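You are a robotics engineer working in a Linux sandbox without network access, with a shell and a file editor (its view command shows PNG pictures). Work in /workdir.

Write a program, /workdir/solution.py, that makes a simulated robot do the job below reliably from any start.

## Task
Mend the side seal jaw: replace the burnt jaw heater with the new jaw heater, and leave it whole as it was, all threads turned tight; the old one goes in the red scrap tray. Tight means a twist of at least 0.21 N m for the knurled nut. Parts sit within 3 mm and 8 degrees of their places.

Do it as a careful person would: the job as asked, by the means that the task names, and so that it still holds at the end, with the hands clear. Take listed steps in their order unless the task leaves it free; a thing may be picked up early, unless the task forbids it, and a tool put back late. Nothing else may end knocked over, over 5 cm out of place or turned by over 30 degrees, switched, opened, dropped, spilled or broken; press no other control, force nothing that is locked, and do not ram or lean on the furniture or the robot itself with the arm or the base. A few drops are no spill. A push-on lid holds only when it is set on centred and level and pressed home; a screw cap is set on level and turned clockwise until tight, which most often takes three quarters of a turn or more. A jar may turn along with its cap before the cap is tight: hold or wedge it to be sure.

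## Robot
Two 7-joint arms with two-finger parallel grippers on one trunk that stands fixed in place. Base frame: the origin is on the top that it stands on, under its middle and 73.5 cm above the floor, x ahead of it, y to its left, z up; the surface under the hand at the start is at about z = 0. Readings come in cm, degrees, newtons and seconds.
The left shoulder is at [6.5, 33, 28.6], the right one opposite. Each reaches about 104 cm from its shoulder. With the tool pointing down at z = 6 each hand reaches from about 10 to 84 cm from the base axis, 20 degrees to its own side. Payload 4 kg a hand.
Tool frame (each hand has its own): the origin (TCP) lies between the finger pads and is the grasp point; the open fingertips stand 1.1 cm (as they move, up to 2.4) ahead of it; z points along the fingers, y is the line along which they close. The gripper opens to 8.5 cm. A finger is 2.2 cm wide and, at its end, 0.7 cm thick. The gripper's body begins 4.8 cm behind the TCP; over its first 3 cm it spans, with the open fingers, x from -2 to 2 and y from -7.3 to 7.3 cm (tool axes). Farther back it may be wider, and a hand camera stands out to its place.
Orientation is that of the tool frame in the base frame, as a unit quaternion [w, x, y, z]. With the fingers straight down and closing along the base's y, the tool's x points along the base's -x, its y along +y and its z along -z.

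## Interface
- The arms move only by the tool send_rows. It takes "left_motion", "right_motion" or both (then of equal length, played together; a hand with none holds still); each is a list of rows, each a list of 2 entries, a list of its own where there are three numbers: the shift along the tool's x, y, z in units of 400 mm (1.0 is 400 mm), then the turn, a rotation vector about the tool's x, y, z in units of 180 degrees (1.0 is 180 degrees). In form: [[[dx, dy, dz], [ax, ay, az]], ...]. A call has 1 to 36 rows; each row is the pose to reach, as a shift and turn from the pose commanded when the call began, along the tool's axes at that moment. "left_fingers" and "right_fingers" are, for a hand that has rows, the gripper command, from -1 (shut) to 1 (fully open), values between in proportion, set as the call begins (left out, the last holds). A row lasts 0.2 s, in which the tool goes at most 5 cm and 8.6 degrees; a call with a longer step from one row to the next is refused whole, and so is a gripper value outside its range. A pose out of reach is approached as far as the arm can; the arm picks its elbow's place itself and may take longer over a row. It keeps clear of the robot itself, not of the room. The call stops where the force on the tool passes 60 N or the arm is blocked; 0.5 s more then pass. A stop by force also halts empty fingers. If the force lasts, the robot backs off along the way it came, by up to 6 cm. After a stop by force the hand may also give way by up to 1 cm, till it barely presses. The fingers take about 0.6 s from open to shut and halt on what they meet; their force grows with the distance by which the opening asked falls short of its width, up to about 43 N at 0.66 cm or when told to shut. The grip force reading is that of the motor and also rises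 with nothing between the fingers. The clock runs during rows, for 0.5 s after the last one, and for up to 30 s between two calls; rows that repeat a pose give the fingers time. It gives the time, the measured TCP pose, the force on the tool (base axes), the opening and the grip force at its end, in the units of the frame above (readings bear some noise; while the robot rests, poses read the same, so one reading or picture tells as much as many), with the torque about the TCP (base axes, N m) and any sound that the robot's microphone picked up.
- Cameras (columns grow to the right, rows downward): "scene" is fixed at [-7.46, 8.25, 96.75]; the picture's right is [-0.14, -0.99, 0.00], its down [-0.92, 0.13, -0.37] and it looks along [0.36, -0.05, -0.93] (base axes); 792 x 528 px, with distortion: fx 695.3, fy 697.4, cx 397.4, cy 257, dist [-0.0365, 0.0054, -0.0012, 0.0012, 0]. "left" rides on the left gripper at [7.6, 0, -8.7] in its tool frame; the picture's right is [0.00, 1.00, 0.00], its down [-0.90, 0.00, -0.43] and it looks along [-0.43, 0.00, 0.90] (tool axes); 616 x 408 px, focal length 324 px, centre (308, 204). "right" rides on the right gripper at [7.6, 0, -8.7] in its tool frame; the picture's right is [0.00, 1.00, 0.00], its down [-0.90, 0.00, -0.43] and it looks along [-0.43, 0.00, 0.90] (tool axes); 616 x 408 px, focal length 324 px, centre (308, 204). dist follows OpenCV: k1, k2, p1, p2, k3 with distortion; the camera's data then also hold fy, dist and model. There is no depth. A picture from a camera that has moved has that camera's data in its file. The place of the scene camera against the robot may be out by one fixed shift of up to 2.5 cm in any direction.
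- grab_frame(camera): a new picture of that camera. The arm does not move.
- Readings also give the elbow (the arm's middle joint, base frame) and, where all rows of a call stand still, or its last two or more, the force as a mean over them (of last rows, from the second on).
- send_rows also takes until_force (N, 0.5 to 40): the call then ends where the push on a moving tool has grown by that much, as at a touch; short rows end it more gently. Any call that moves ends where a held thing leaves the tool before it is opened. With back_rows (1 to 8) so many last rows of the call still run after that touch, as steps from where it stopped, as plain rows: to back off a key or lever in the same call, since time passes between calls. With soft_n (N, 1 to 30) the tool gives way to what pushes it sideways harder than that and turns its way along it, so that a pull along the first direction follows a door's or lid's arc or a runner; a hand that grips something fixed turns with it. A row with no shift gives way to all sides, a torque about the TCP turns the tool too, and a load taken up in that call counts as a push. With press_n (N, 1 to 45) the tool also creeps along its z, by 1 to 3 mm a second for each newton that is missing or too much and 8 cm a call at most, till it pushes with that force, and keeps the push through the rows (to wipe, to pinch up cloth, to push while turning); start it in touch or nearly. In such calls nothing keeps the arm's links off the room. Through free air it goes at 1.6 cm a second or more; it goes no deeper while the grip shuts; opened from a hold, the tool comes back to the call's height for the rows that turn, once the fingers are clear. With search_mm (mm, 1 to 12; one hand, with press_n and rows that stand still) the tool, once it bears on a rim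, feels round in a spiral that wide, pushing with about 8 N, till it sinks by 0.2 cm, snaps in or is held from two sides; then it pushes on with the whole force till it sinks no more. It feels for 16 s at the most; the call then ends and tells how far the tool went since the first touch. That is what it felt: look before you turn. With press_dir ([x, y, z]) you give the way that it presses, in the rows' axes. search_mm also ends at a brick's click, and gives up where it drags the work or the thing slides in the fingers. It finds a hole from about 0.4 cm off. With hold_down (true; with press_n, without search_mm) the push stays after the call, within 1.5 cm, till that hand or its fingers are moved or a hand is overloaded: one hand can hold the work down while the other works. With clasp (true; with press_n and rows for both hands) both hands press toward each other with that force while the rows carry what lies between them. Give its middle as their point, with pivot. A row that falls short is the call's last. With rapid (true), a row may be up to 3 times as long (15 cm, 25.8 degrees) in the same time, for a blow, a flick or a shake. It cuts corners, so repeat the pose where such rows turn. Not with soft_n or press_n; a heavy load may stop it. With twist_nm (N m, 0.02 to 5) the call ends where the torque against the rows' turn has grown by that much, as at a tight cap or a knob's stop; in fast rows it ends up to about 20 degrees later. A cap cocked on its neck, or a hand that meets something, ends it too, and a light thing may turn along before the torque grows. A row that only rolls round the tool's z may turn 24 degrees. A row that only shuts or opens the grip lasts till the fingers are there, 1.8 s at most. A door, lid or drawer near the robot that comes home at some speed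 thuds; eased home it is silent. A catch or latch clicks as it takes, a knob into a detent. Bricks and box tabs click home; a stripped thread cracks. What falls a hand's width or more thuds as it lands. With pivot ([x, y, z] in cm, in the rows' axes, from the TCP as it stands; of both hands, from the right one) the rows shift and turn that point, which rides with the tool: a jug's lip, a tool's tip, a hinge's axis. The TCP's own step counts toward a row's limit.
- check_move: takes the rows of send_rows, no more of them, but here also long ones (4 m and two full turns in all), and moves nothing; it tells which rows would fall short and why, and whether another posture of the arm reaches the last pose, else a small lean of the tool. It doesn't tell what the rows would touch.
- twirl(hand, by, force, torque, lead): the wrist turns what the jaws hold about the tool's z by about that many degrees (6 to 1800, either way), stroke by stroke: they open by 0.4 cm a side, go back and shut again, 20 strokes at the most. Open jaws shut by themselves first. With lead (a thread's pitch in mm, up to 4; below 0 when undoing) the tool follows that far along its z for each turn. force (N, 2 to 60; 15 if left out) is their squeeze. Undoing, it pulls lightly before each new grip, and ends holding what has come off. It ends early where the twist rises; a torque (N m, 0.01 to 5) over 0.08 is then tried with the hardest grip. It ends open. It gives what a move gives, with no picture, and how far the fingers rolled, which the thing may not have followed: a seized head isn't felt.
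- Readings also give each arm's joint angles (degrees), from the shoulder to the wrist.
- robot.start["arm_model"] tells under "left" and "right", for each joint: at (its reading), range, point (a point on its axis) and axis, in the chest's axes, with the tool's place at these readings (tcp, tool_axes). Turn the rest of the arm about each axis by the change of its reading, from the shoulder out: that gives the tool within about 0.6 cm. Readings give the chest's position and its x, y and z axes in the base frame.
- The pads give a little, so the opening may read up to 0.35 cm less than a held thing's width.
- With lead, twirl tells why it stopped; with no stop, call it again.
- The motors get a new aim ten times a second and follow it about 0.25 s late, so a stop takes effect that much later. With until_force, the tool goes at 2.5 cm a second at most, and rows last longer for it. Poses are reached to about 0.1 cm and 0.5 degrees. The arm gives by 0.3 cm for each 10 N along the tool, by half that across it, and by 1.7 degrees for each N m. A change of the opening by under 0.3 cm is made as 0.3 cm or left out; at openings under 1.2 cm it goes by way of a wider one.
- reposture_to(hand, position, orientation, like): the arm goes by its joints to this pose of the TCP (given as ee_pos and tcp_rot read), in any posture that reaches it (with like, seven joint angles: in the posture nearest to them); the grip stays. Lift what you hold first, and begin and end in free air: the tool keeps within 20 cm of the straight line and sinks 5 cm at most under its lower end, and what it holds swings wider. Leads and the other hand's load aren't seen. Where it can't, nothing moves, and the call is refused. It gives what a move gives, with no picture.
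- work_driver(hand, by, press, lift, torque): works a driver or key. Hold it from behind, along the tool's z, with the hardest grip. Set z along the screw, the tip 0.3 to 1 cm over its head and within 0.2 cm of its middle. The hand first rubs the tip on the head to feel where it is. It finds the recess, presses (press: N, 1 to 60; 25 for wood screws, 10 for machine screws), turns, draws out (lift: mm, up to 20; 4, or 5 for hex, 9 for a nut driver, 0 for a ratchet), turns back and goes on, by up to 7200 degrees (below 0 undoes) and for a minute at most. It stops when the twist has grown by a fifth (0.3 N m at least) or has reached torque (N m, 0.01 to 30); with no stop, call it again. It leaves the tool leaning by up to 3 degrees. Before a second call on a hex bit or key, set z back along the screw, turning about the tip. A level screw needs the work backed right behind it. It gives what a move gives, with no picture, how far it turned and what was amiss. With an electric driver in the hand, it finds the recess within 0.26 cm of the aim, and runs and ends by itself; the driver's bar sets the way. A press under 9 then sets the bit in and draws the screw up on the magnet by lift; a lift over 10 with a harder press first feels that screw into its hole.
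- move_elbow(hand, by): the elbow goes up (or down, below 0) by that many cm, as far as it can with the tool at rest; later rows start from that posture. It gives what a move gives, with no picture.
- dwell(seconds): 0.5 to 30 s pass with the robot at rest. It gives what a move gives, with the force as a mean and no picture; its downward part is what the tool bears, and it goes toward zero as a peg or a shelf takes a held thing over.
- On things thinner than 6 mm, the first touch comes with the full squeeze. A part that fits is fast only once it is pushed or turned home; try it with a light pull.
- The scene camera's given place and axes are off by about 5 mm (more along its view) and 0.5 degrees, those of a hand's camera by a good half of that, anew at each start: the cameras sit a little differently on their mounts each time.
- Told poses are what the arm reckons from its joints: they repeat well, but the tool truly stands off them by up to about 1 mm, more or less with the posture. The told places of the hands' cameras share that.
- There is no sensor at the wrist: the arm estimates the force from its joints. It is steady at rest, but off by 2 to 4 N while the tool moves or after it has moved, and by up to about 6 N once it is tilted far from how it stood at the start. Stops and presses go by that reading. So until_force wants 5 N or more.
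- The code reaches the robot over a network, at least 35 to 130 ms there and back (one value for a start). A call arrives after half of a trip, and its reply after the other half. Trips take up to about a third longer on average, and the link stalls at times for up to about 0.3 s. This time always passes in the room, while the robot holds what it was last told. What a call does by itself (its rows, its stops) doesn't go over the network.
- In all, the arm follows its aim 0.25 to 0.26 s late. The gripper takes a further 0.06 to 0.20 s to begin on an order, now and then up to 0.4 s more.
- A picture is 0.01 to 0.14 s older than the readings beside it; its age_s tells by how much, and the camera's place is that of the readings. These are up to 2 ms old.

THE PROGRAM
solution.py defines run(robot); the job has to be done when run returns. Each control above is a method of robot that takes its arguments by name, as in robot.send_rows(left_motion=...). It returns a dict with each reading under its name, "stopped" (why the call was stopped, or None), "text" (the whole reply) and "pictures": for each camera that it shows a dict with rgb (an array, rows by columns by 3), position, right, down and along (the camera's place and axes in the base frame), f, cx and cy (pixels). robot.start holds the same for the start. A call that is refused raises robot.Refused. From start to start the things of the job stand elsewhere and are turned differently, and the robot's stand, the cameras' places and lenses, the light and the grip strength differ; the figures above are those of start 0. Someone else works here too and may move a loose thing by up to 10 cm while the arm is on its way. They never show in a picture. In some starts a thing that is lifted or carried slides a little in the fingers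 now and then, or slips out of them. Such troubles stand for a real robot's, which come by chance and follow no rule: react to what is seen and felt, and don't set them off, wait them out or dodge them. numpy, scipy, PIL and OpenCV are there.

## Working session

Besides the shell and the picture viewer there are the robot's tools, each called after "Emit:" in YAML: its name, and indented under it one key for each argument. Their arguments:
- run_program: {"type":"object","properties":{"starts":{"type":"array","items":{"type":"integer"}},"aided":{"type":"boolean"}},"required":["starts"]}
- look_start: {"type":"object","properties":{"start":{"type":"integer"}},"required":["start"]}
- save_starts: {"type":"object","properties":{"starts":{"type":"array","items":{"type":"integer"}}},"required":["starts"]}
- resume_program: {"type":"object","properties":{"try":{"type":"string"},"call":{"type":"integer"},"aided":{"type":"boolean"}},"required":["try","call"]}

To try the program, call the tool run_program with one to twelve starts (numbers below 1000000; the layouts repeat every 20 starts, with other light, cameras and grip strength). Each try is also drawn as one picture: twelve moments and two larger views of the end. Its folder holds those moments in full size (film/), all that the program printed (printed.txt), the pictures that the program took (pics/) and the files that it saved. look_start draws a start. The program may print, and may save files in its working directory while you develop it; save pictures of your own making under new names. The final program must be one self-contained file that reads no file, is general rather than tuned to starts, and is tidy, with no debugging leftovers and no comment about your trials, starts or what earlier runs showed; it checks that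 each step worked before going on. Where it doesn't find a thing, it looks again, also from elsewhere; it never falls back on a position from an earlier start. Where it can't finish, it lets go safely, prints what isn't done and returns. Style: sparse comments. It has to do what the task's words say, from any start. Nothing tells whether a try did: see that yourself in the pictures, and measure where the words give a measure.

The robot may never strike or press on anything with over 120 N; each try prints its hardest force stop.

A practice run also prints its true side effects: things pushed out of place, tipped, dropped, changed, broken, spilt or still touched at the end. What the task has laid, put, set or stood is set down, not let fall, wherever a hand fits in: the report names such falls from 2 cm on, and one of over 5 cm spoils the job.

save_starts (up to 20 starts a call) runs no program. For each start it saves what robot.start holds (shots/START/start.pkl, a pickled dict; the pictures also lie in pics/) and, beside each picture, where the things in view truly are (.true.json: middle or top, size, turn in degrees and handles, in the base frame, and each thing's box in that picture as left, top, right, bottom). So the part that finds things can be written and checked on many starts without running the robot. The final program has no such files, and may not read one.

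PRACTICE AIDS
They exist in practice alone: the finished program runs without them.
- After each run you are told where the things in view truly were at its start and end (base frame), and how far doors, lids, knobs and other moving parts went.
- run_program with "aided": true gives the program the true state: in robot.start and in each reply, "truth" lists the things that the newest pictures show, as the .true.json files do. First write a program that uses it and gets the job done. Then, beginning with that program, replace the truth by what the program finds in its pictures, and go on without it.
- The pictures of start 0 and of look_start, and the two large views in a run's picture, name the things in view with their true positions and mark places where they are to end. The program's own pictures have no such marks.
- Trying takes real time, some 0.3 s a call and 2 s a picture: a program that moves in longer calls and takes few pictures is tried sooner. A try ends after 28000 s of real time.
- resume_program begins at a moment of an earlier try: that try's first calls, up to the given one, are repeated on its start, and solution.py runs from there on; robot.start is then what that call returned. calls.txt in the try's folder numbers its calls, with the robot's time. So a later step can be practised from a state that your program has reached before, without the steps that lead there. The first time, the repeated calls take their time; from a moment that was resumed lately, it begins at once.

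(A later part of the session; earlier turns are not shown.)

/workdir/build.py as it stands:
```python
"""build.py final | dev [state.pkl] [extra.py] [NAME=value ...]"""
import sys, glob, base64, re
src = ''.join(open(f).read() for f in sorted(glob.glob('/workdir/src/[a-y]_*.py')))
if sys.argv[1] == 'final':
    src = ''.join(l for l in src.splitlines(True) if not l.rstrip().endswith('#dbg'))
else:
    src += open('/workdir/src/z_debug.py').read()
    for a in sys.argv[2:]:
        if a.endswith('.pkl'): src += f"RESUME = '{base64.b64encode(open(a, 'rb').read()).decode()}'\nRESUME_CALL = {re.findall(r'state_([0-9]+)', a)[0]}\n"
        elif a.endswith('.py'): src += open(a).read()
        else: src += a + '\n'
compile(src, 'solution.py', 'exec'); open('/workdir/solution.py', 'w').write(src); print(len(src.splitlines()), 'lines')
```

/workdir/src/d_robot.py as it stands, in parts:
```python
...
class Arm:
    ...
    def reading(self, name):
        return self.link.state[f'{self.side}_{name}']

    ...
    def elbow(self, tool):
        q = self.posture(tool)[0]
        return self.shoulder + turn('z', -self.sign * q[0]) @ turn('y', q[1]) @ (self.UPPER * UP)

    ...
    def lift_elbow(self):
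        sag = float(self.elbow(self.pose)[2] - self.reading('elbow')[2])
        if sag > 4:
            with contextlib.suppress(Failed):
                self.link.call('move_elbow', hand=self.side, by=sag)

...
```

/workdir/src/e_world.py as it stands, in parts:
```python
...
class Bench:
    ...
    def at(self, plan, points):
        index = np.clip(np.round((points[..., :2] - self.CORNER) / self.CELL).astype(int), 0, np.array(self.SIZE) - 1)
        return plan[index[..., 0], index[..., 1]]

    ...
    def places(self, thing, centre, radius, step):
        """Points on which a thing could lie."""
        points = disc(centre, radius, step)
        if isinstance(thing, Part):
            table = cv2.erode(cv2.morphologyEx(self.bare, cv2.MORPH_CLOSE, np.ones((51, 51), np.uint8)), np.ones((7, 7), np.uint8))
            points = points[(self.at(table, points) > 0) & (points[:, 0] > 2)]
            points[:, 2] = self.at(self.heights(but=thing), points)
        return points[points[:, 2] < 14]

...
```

```bash
cd /workdir && cat src/c_vision.py src/z_debug.py; ls runs | tail -30; ls runs/025_start215 | head -50
```

```text
# ---------------------------------------------------------------- vision

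ON_TABLE = (1, 1, 0.001, 0.01, 0.01, 5)
ANYHOW = (1, 1, 0.7, 6, 6, 6)
SLIDING = (0.1, 0.05, 0.5, 0.01, 0.01, 0.01)
SWINGING = (0.4, 0.05, 0.5, 0.01, 5, 0.01)


def sample(image, uv, border=0.):
    if uv.shape[1] > 30000:
        return np.hstack([sample(image, part, border) for part in np.array_split(uv, 2, axis=1)])
    return cv2.remap(image, uv.astype(np.float32), None, cv2.INTER_LINEAR, borderMode=cv2.BORDER_CONSTANT, borderValue=border)


def grown(mask, by):
    return cv2.dilate(mask, cv2.getStructuringElement(cv2.MORPH_ELLIPSE, (2 * by + 1, 2 * by + 1)))


class View:
    """A picture from a hand camera, sorted into colours, with the hand masked out."""

    def __init__(self, picture, tool, gap, mount):
        rgb = np.ascontiguousarray(picture['rgb'])
        self.f, self.centre = picture['f'], np.array([picture['cx'], picture['cy']]) - 0.5
        if picture.get('dist') is not None:
            ideal = np.array([[self.f, 0, self.centre[0]], [0, self.f, self.centre[1]], [0, 0, 1]])
            real = ideal.copy()
            real[1, 1] = picture.get('fy', self.f)
            rgb = cv2.undistort(rgb, real, np.array(picture['dist']), None, ideal)
        self.rgb = cv2.GaussianBlur(rgb.astype(np.float32), (0, 0), 0.8)
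        self.slopes = [cv2.Sobel(self.rgb, -1, dx, 1 - dx, scale=1 / 8) for dx in (1, 0)]
        self.told = Pose(picture['position'], np.array([picture[k] for k in ('right', 'down', 'along')]).T)
        self.camera = self.told * mount
        self.clear = 1 - self.outline(hand_outline(gap), tool)
        self.blockers, self.explained = [], np.zeros_like(self.clear)
        self.sort_colours()

    def sort_colours(self):
        r, g, b = np.moveaxis(self.rgb, 2, 0)
        self.light = light = r + g + b + 20
        red, blue = (r - g) / light, (b - g) / light
        bluish = (blue - red > 0.04) & (blue > 0.015) & (self.clear > 0)
        usual = [np.median(c[bluish]) for c in (blue - red, blue, light)] if bluish.any() else (0.1, 0.06, 400)
        table = ramp(np.minimum((blue - red) / usual[0], blue / usual[1]), 0.3, 0.6)
        around = cv2.blur(light * table, (41, 41)) / (cv2.blur(table, (41, 41)) + 1e-3)
        self.thing = thing = 1 - table * ramp(np.abs(np.log((np.abs(around) + 30) / (light + 30))), 0.4, 0.2)
        tints = dict(yellow=ramp(-blue - 0.5 * red, 0, 0.05) * ramp(red, -0.08, -0.03), red=ramp(red, 0.12, 0.22),
                     brown=ramp(red + 0.6 * blue, 0.02, 0.05) * ramp(red, 0.3, 0.2), green=ramp(-red, 0.08, 0.15) * thing)
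        tints['steel'] = thing * (1 - np.max(list(tints.values()), 0))
        tints['white'] = tints['steel'] * ramp(light / usual[2], 0.8, 1.2)
        tints['dark'] = thing * ramp(light / usual[2], 0.8, 0.5) * (1 - tints['red'])
        self.tints = tints

    def shade(self, tint):
        return (self.thing * (1 + self.tints[tint]) / 2).astype(np.float32)

    def despite(self, known):
        """A copy in which known things (model, solid, pose) hide what is behind them, and their edges and colours count for nothing."""
        view, expected = copy.copy(self), np.zeros_like(self.thing)
        view.blockers, view.explained = [(solid, pose.inverse()) for _, solid, pose in known], np.zeros_like(self.clear)
        for model, _, pose in known:
            index = model.in_sight(pose.inverse().apply(self.camera.p))
            half = model.tangents[index] * model.length[index, None] / 2
            ends = np.stack([self.pixels(pose.apply(model.points[index] + s * half)) for s in (1, -1)], 1)
            cv2.polylines(view.explained, np.round(ends).astype(np.int32), False, 1, 3)
            for tint in set(model.tints) - {'hole'}:
                expected = np.maximum(expected, grown(self.outline(model.prisms(tint), pose), 2) * self.tints[tint])
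        busy = (np.linalg.norm(np.concatenate(self.slopes, 2), axis=2) > 7) & (grown(view.explained, 2) == 0)
        busy = cv2.morphologyEx(busy.astype(np.uint8), cv2.MORPH_CLOSE, np.ones((17, 17), np.uint8))
        view.thing = self.thing * (1 - np.maximum(expected, view.explained) * (1 - busy))
        return view

    def hidden(self, points):
        return np.any([np.zeros(len(points), bool)] + [solid.hides(back.apply(points), back.apply(self.camera.p)) for solid, back in self.blockers], 0)

    def pixels(self, points):
        q = self.camera.inverse().apply(points)
        return q[..., :2] / np.maximum(q[..., 2:], 0.5) * self.f + self.centre

    def outline(self, shape, pose):
        mask = np.zeros(self.rgb.shape[:2], np.uint8)
        for prism in shape:
            cv2.fillConvexPoly(mask, cv2.convexHull(np.round(self.pixels(pose.apply(corners(prism)))).astype(np.int32)), 1)
        return mask

    def hide(self, shape, pose):
        self.clear &= 1 - grown(self.outline(shape, pose), 2)

    def edges(self, model, pose, reach):
        """For each edge point in sight: its offset in pixels to the best edge near it, and how that offset changes with the pose."""
        index = model.in_sight(pose.inverse().apply(self.camera.p))
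        seen_from = self.camera.inverse() * pose
        q = seen_from.apply(model.points[index])
        uv = q[:, :2] / np.maximum(q[:, 2:], 0.5) * self.f + self.centre
        h, w = self.clear.shape
        ok = (q[:, 2] > 2) & (np.abs(uv - [w / 2, h / 2]) < [w / 2 - 4, h / 2 - 4]).all(1)
        pixel = tuple(np.round(uv[ok, ::-1]).astype(int).T)
        ok[ok] = (self.clear[pixel] > self.explained[pixel]) & ~self.hidden(pose.apply(model.points[index[ok]]))
        index, q, uv = index[ok], q[ok], uv[ok]
        if len(index) == 0:
            return None
        t = model.tangents[index] @ seen_from.R.T
        t = t[:, :2] - q[:, :2] / q[:, 2:] * t[:, 2:]
        size = np.linalg.norm(t, axis=1)
        t /= size[:, None] + 1e-9
        n = t[:, ::-1] * [1, -1]
        steps = np.arange(-reach - 1, reach + 1.1, 0.5)
        gx, gy = (sample(g, uv[:, None] + steps[:, None] * n[:, None]) for g in self.slopes)
        across, along = (np.linalg.norm(gx * d[:, None, None, 0] + gy * d[:, None, None, 1], axis=2) for d in (n, t))
        middle = across[:, 1:-1]
        peak = (middle >= across[:, :-2]) & (middle > across[:, 2:]) & (middle > 2 * along[:, 1:-1]) & (middle > 4)
        worth = peak * np.minimum(middle, 25) ** 0.5 * np.exp(-0.7 * (steps[1:-1] / reach) ** 2)
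        k, rows = worth.argmax(1) + 1, np.arange(len(index))
        a, b, c = (across[rows, k + j] for j in (-1, 0, 1))
        offset = np.where(worth.max(1) > 0, steps[k] + 0.25 * (a - c) / np.minimum(a - 2 * b + c, -1e-6), 99.)
        pull = np.c_[n, -(n * q[:, :2]).sum(1) / q[:, 2]] * self.f / q[:, 2:]
        local = pull @ seen_from.R
        weight = np.minimum(model.length[index] * size * self.f / q[:, 2], 6) / 6
        return dict(index=index, offset=offset, weight=weight, trust=weight * np.minimum(b / 15, 1),
                    uv=uv,  #dbg
                    change=np.c_[local, np.cross(model.points[index], local), -pull, -np.cross(q, pull)])

    def evidence(self, model, pose, owners=None):
        """How much of the model's edges is in sight, and the share of that with an edge on it in the picture."""
        found = self.edges(model, pose, 1.5)
        if found is None:
            return 0., 0.
        weight = found['weight'] if owners is None else found['weight'] * np.isin(model.owner[found['index']], owners)
        return weight.sum(), float((weight * (np.abs(found['offset']) < 1.2)).sum() / (weight.sum() + 2))

    def support(self, model, pose, owners=None):
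        return self.evidence(model, pose, owners)[1]

    def contrast(self, model, pose):
        """How much better the model's colours fit inside its silhouette than around it."""
        whole = self.outline(model.shape, pose)
        seen, ring = (whole & self.clear) > 0, (grown(whole, 4) > grown(whole, 1)) & (self.clear > 0)
        inside, around = np.zeros(seen.sum()), np.zeros(ring.sum())
        for tint in set(model.tints) - {'hole'}:
            part, shade = self.outline(model.prisms(tint), pose), self.shade(tint)
            inside = np.maximum(inside, part[seen] * shade[seen])
            around = np.maximum(around, grown(part, 4)[ring] * shade[ring])
        return float(inside.sum() / (len(inside) + 10) - around.sum() / (len(around) + 10))


def sweep(model, rest, views, places, yaws, step, count=3):
    """The poses, among the rest pose at all places and yaws, whose outline best fits the colours."""
    inner, outer, tints = model.probes(rest.inverse().apply(100 * UP), min(0.9 * step + 0.1, 0.6))
    scores = np.zeros((len(yaws), len(places)))
    for view in views if len(places) else ():
        seen = np.flatnonzero(sample(view.thing * view.clear, view.pixels(places + rest.p)[None])[0] > 0.4)
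        seen = seen[~view.hidden(places[seen] + rest.p)]
        for tint in set(tints) if len(seen) else ():
            image = np.where(view.clear, view.shade(tint), np.float32('nan'))
            for row, yaw in zip(scores, yaws):
                pose = flat([0, 0, 0], yaw) * rest
                a, b = (sample(image, view.pixels(places[seen, None] + pose.apply(p[tints == tint])), np.nan) for p in (inner, outer))
                row[seen] += np.nansum(a - b, axis=1)
    found = []
    while len(found) < count and scores.max(initial=0) > 3:
        j, k = np.unravel_index(scores.argmax(), scores.shape)
        found.append(flat(places[k], yaws[j]) * rest)
        scores[np.ix_(np.abs(wrap(yaws - yaws[j])) < 45, apart(places, places[k]) < 4 * step)] = 0
    return found


def fit(model, pose, views, freedom, reaches=(10, 6, 4, 2, 2), axes=np.eye(3), mount_freedom=(1e-5,) * 6):
    """Moves the pose, and perhaps the camera on its mount, till the model's edges lie on those in the pictures.

    A freedom gives the expected spread of the shifts along and the turns about the axes.
    """
    spread = np.r_[freedom, mount_freedom] * np.tile([1, 1, 1, np.pi / 180, np.pi / 180, np.pi / 180], 2)
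    basis = np.eye(12)
    basis[:3, :3] = basis[3:6, 3:6] = axes.T @ pose.R
    prior = basis.T @ np.diag(spread ** -2) @ basis
    total, start, cameras = np.zeros(12), pose, [view.camera for view in views]
    for reach in reaches:
        found = [e for e in (view.edges(model, pose, reach) for view in views) if e]
        if not found:
            break
        J, offset, trust = (np.concatenate([e[key] for e in found]) for key in ('change', 'offset', 'trust'))
        step = np.zeros(12)
        for scale in (1.5, 1, 0.7, 0.5, 0.5):
            w = trust * np.maximum(1 - ((offset - J @ step) / (scale * reach + 0.3)) ** 2, 0) ** 2 * (offset < 90)
            step = np.linalg.solve(J.T @ (J * w[:, None]) + prior, J.T @ (w * offset) - prior @ total)
        total += step
        pose = start.nudged(total[:6])
        for view, camera in zip(views, cameras):
            view.camera = camera.nudged(total[6:])
    return pose


def rating(model, pose, views):
    amounts, shares = np.array([view.evidence(model, pose) for view in views]).T
    contrasts = np.array([view.contrast(model, pose) if amount else 0 for view, amount in zip(views, amounts)])
    return float(amounts @ (0.65 * shares + 0.35 * contrasts) / (amounts.sum() + 1e-6))


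def best_fit(model, guesses, views, freedom, jump=0., **options):
    """The best of the fits from all guesses, tried again from a jump away; with its rating."""
    best = (None, -1.)
    for _ in range(3):
        before = best[1]
        for guess in guesses:
            pose = fit(model, guess, views, freedom, **options)
            best = max(best, (pose, rating(model, pose, views)), key=lambda found: found[1])
        if not jump or best[1] < max(before + 0.03, 0.2):
            break
        yaw = bearing(best[0].R[:, 0])
        guesses = [Pose(best[0].p + jump * heading(yaw + d), best[0].R) for d in (0, 90, 180, 270)]
    return best


def leaning_fit(model, pose, views):
    """The best fit at any lean, tried again and again from poses around the best so far."""
    best, rng = best_fit(model, [pose], views, ANYHOW), np.random.default_rng(0)
    for attempt in range(14):
        if best[1] > 0.72 and attempt > 1:
            break
        guesses = [best[0].nudged(rng.normal(size=6) * np.repeat([0.7, 0.35], 3) * spread) for spread in (0.4, 0.4, 0.7, 0.7, 1, 1)]
        best = max(best, best_fit(model, guesses, views, ANYHOW), key=lambda found: found[1])
    return best




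import base64, pickle, traceback, time, zlib
LOG = None; TRUTH = {}; JOB = []; RESUME = None; INJECT = []; COUNT = {}
NAMES = {'jaw': 'side seal jaw', 'first nut': 'knurled nut', 'second nut': 'knurled nut', 'burnt heater': 'burnt jaw heater', 'new heater': 'jaw heater', 'sound heater': 'jaw heater'}
def log(*a):
    global LOG
    if LOG is None: LOG = open('log.txt', 'w')
    print(*a, file=LOG, flush=True)
def trace(link, name, args, reply):
    if reply.get('truth') is not None and name == 'grab_frame': TRUTH['now'] = reply['truth']
    if not JOB: return
    arm = JOB[0].arm
    if name == 'grab_frame':
        pic = reply['pictures'][args['camera']]; a = [a for a in JOB[0].arms if a.side == args['camera']][0]
        VIEWS.append(dict(call=link.calls, side=a.side, p=a.pose.p.tolist(), R=a.pose.R.tolist(), gap=a.gap, truth=reply.get('truth'), mount=[a.mount.p.tolist(), a.mount.R.tolist()], step=COUNT.get('step'),
                          **{k: np.array(v).tolist() for k, v in pic.items() if k != 'rgb'}))
        import json; json.dump(VIEWS, open('views.json', 'w'))
    rows = args.get(arm.side + '_motion')
    for line in (reply.get('text') or '').splitlines():
        if 'out of reach' in line: log('SHORT', link.calls, line[-130:])
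    if rows and len(rows) == 8 and not reply['stopped'] and abs(rows[-1][1][2]) > 0.7: return
    log(f"  {link.calls} t{link.state['clock']} {name} {arm.side[0]} n{len(rows) if rows else ''} {arm.pose.p.tolist()} yp{np.round(yaw_pitch(arm.pose)).tolist()} g{arm.gap} F{arm.reading('ft_force')} J{np.round(arm.reading('joint angles')).astype(int).tolist()}",
        *[k for k in ('until_force', 'search_mm') if k in args], (reply.get('stopped') or '')[:150], reply.get('heard') or '', f'view {len(VIEWS) - 1}' if name == 'grab_frame' else '')
VIEWS = []
def note(tag, thing, pose, score=0., view=None, model=None):
    if pose is None: return log(tag, thing.name, None)
    c = [t for t in TRUTH.get('now') or [] if t['name'] == NAMES.get(thing.name, thing.name) and 'centre' in t]; e = ''
    if c:
        t = min(c, key=lambda t: np.linalg.norm(t['centre'] - pose.p)); d = pose.p - t['centre']
        if not isinstance(thing, Part): d[2] = 0
        e = f"err {np.round(d, 2).tolist()} tilt {t['tilt']}" + ('' if thing.round else f" dyaw {wrap(bearing(pose.R[:, 0]) - t['yaw'], 180):.1f}") + (' BIG' if np.linalg.norm(d) > 0.3 else '')
    log(tag, thing.name, np.round(pose.p, 2).tolist(), f'u {np.round(pose.R[:, 2], 2).tolist()} score {score:.2f}', f'sup {view.support(model, pose):.2f}' if view else '', e)
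def dump(job, name):
    link = job.link; models = job.bench.models; cells = job.bench.cells; job.link = None; job.bench.models = {}; job.bench.cells = None
    for a in job.arms: a.link = None
    open(name, 'wb').write(zlib.compress(pickle.dumps(freeze(job))))
    job.link, job.bench.models, job.bench.cells = link, models, cells
    for a in job.arms: a.link = link
def pk(p): return None if p is None else (p.p.tolist(), p.R.tolist())
def freeze(job):
    T = {t.name: dict(base=t.base and getattr(t.base, 'name', None) or t.base and t.base.side, seat=pk(t.seat), level=t.level, lost=t.lost, home=pk(getattr(t, 'home', None)), engaged=getattr(t, 'engaged', 0), dark=t.shape[0][3] == 'dark') for t in job.bench.things}
    return dict(things=T, used=[a.side for a in job.arms if a.used], arms=[(a.side, pk(a.mount)) for a in job.arms], arm=job.arm.side, bare=job.bench.bare.tobytes(), covered=job.bench.covered.tobytes(), step=COUNT.get('step'))
def thaw(job, s):
    by = {a.side: a for a in job.arms}; by.update({t.name: t for t in job.bench.things})
    job.arms = [by[side] for side, _ in s['arms']]; job.arm = by[s['arm']]
    for side, m in s['arms']: by[side].mount = Pose(*m); by[side].used = side in s.get('used', [s['arms'][0][0]])
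    for n, d in s['things'].items():
        t = by[n]; t.base = by.get(d['base']); t.seat = Pose(*d['seat']); t.level, t.lost = d['level'], d['lost']
        if d['home']: t.home, t.engaged = Pose(*d['home']), d['engaged']
        if d['dark']: t.shape = heater_shape('dark', 'dark')
    for k in ('bare', 'covered'): setattr(job.bench, k, np.frombuffer(s[k], np.uint8).reshape(Bench.SIZE).copy())
def oops(job, why):
    log('OOPS', why, 'call', job.link.calls); log(''.join(traceback.format_exc().splitlines(True)[-14:])); job.jaw.seat and dump(job, f'state_{job.link.calls}.pkl')
def mark(job, todo):
    COUNT['step'] = todo[0][0]; log('STEP', todo[0][0], 'call', job.link.calls, 't', job.link.state['clock'])
    if job.jaw.seat: dump(job, f'state_{job.link.calls}.pkl')
def begin(job, todo):
    JOB.append(job); job.link.max_clock = job.link.state['clock'] + MAX_CLOCK
    if RESUME:
        s = pickle.loads(zlib.decompress(base64.b64decode(RESUME))); thaw(job, s); job.link.calls = RESUME_CALL
        todo = todo[[n for n, _ in todo].index(s['step']):]
    if 'experiment' in globals(): return experiment(job, todo)
    return todo[:STEPS]
MAX_CLOCK, STEPS = 1700, 99
CARRY = dict(part=None, left=None, count={}); PLAN = {}
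_send = Arm.send
def send(arm, rows, gap=None, **options):
    '''Practice only: opens the fingers after a planned length of the nth carry of a part.'''
    part = JOB[0].held if JOB else None
    if part is not CARRY['part']:
        CARRY['part'], CARRY['left'] = part, None
        if part:
            n = CARRY['count'][part.name] = CARRY['count'].get(part.name, 0) + 1; CARRY['left'] = PLAN.get((part.name, n))
    if part and CARRY['left'] is not None and not options and gap is None:
        P = np.array([[0, 0, 0]] + [r[0] for r in rows], float); way = np.cumsum(np.linalg.norm(np.diff(P, axis=0), axis=1))
        if way[-1] >= CARRY['left']:
            k = int(np.searchsorted(way, CARRY['left'])); CARRY['left'] = None
            stop = _send(arm, rows[:k + 1])
            if stop: return stop
            log('INJECT', part.name, np.round(part.pose.p, 1).tolist()); _send(arm, [STILL] * 2, arm.gap + 0.6); _send(arm, [STILL], 0)
            return 'the held thing left the tool (injected)'
        CARRY['left'] -= way[-1]
    return _send(arm, rows, gap, **options)
Arm.send = send
def seeded(job): return np.random.default_rng(int(abs(sum(job.link.state['left_ee_pos']) * 1e3 + sum(job.link.state['right_ee_pos']) * 1e5 + job.link.robot.start['pictures']['left']['rgb'].sum())))

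019_start17
019_start18
019_start3
019_start6
020_start18
021_start0
022_start200
022_start201
022_start202
022_start203
022_start204
022_start205
022_start206
022_start207
022_start208
022_start209
022_start210
022_start211
023_start204
024_start207
025_start201
025_start204
025_start207
025_start213
025_start215
025_start216
025_start219
025_start224
025_start227
025_start244
calls.txt
film
film.png
log.txt
pics
printed.txt
solution.py
state_106.pkl
state_123.pkl
state_138.pkl
state_154.pkl
state_156.pkl
state_16.pkl
state_184.pkl
state_204.pkl
state_220.pkl
state_236.pkl
state_291.pkl
state_303.pkl
state_450.pkl
state_587.pkl
state_65.pkl
state_7.pkl
state_713.pkl
state_786.pkl
views.json
```

```bash
cd /workdir && cp -r src old/src_025 && python3 - <<'E'
import re
p='src/d_robot.py'; s=open(p).read()
s=s.replace("""        sag = float(self.elbow(self.pose)[2] - self.reading('elbow')[2])
        if sag > 4:
""","""        \"\"\"Not with the wrist nearly straight, where it could bend over backward.\"\"\"
        sag = float(self.elbow(self.pose)[2] - self.reading('elbow')[2])
        if sag > 4 and self.reading('joint angles')[5] > 30:
""")
open(p,'w').write(s)
p='src/e_world.py'; s=open(p).read()
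s=s.replace("points = points[(self.at(table, points) > 0) & (points[:, 0] > 2)]","points = points[self.at(table, points) > 0]")
open(p,'w').write(s)
E
diff -r src old/src_025; python3 build.py dev runs/025_start215/state_303.pkl; grep -n "OOPS\|STEP" runs/025_start215/log.txt; sed -n 300,306p runs/025_start215/calls.txt | cut -c1-200
```

```text
diff -r src/d_robot.py old/src_025/d_robot.py
132d131
<         """Not with the wrist nearly straight, where it could bend over backward."""
134c133
<         if sag > 4 and self.reading('joint angles')[5] > 30:
---
>         if sag > 4:
diff -r src/e_world.py old/src_025/e_world.py
130c130
<             points = points[self.at(table, points) > 0]
---
>             points = points[(self.at(table, points) > 0) & (points[:, 0] > 2)]
1607 lines
1:STEP find the jaw, the heater holder and the tray call 0 t 0.0
15:STEP measure the jaw call 7 t 29.6
27:STEP take off the first nut call 16 t 42.7
52:STEP take off the second nut call 65 t 172.5
66:OOPS the second nut slipped out of the fingers call 106
103:STEP take off the heat guard call 123 t 319.6
123:STEP take off the terminal bar call 138 t 345.4
144:STEP pick out the burnt heater call 154 t 374.7
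149:STEP scrap the burnt heater call 156 t 379.6
185:STEP fit the new heater call 184 t 426.4
215:STEP fit the terminal bar call 204 t 468.7
241:STEP fit the heat guard call 220 t 498.9
267:STEP fit the first nut call 236 t 521.4
306:STEP fit the second nut call 291 t 663.1
321:OOPS the second nut slipped out of the fingers call 303
502:OOPS the second nut is nowhere to be seen call 450
669:OOPS the second nut is nowhere to be seen call 587
821:OOPS the second nut is nowhere to be seen call 713
915:OOPS it is taking too long call 786
300 683.6 s send_rows
301 685.1 s send_rows
302 686.7 s send_rows
303 688.1 s send_rows
304 689.6 s send_rows
305 690.8 s send_rows
306 690.9 s grab_frame
```

Emit:
resume_program:
  try: "025_start215"
  call: 303
  aided: true

```text
start 215: the program ran to its end; ended at 1034 s after 175 calls; force stops 0; side effects: none; picture: runs/026_start215/film.png
truly, at the start (base frame, cm): side seal jaw middle [33.4, 0.2, 7.2], turned -168.0 degrees; jaw heater middle [47.0, -16.3, 5.0], turned -107.0 degrees; jaw heater middle [31.4, -0.2, 7.2], turned -168.0 degrees; heat probe middle [33.4, 0.2, 7.9], turned -168.0 degrees; heat guard middle [33.4, 0.2, 11.5], turned -168.0 degrees; knurled nut middle [37.9, 1.2, 13.7], turned -168.0 degrees; knurled nut middle [28.9, -0.8, 13.7], turned -168.0 degrees; burnt jaw heater middle [35.5, 0.6, 7.2], turned -168.0 degrees; red scrap tray top [30.5, -27.0, 0.4], turned -90.0 degrees; heater holder middle [45.0, -22.8, 1.7], turned -107.0 degrees; scrap tray middle [30.5, -27.0, 2.5], turned -90.0 degrees; leaflet middle [63.0, -5.0, 13.3], turned -94.0 degrees
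truly, at the end (base frame, cm): side seal jaw middle [33.3, 0.3, 7.2], turned -169.0 degrees; jaw heater middle [35.4, 0.7, 7.2], turned -46.0 degrees; jaw heater middle [31.3, -0.1, 7.2], turned -169.0 degrees; heat probe middle [33.3, 0.3, 7.9], turned -169.0 degrees; heat guard middle [33.3, 0.2, 11.5], turned -170.0 degrees; knurled nut middle [37.9, 1.2, 13.7], turned -156.0 degrees; knurled nut middle [28.8, -0.6, 13.7], turned 92.0 degrees; burnt jaw heater middle [30.6, -28.7, 1.1], turned 160.0 degrees; red scrap tray top [30.5, -27.0, 0.4], turned -90.0 degrees; leaflet middle [63.0, -5.0, 13.3], turned -94.0 degrees; heater holder middle [45.0, -22.8, 1.7], turned -107.0 degrees; scrap tray middle [30.5, -27.0, 2.5], turned -90.0 degrees
the arm fell short; trying again
The heater is replaced and both nuts are tight.
```

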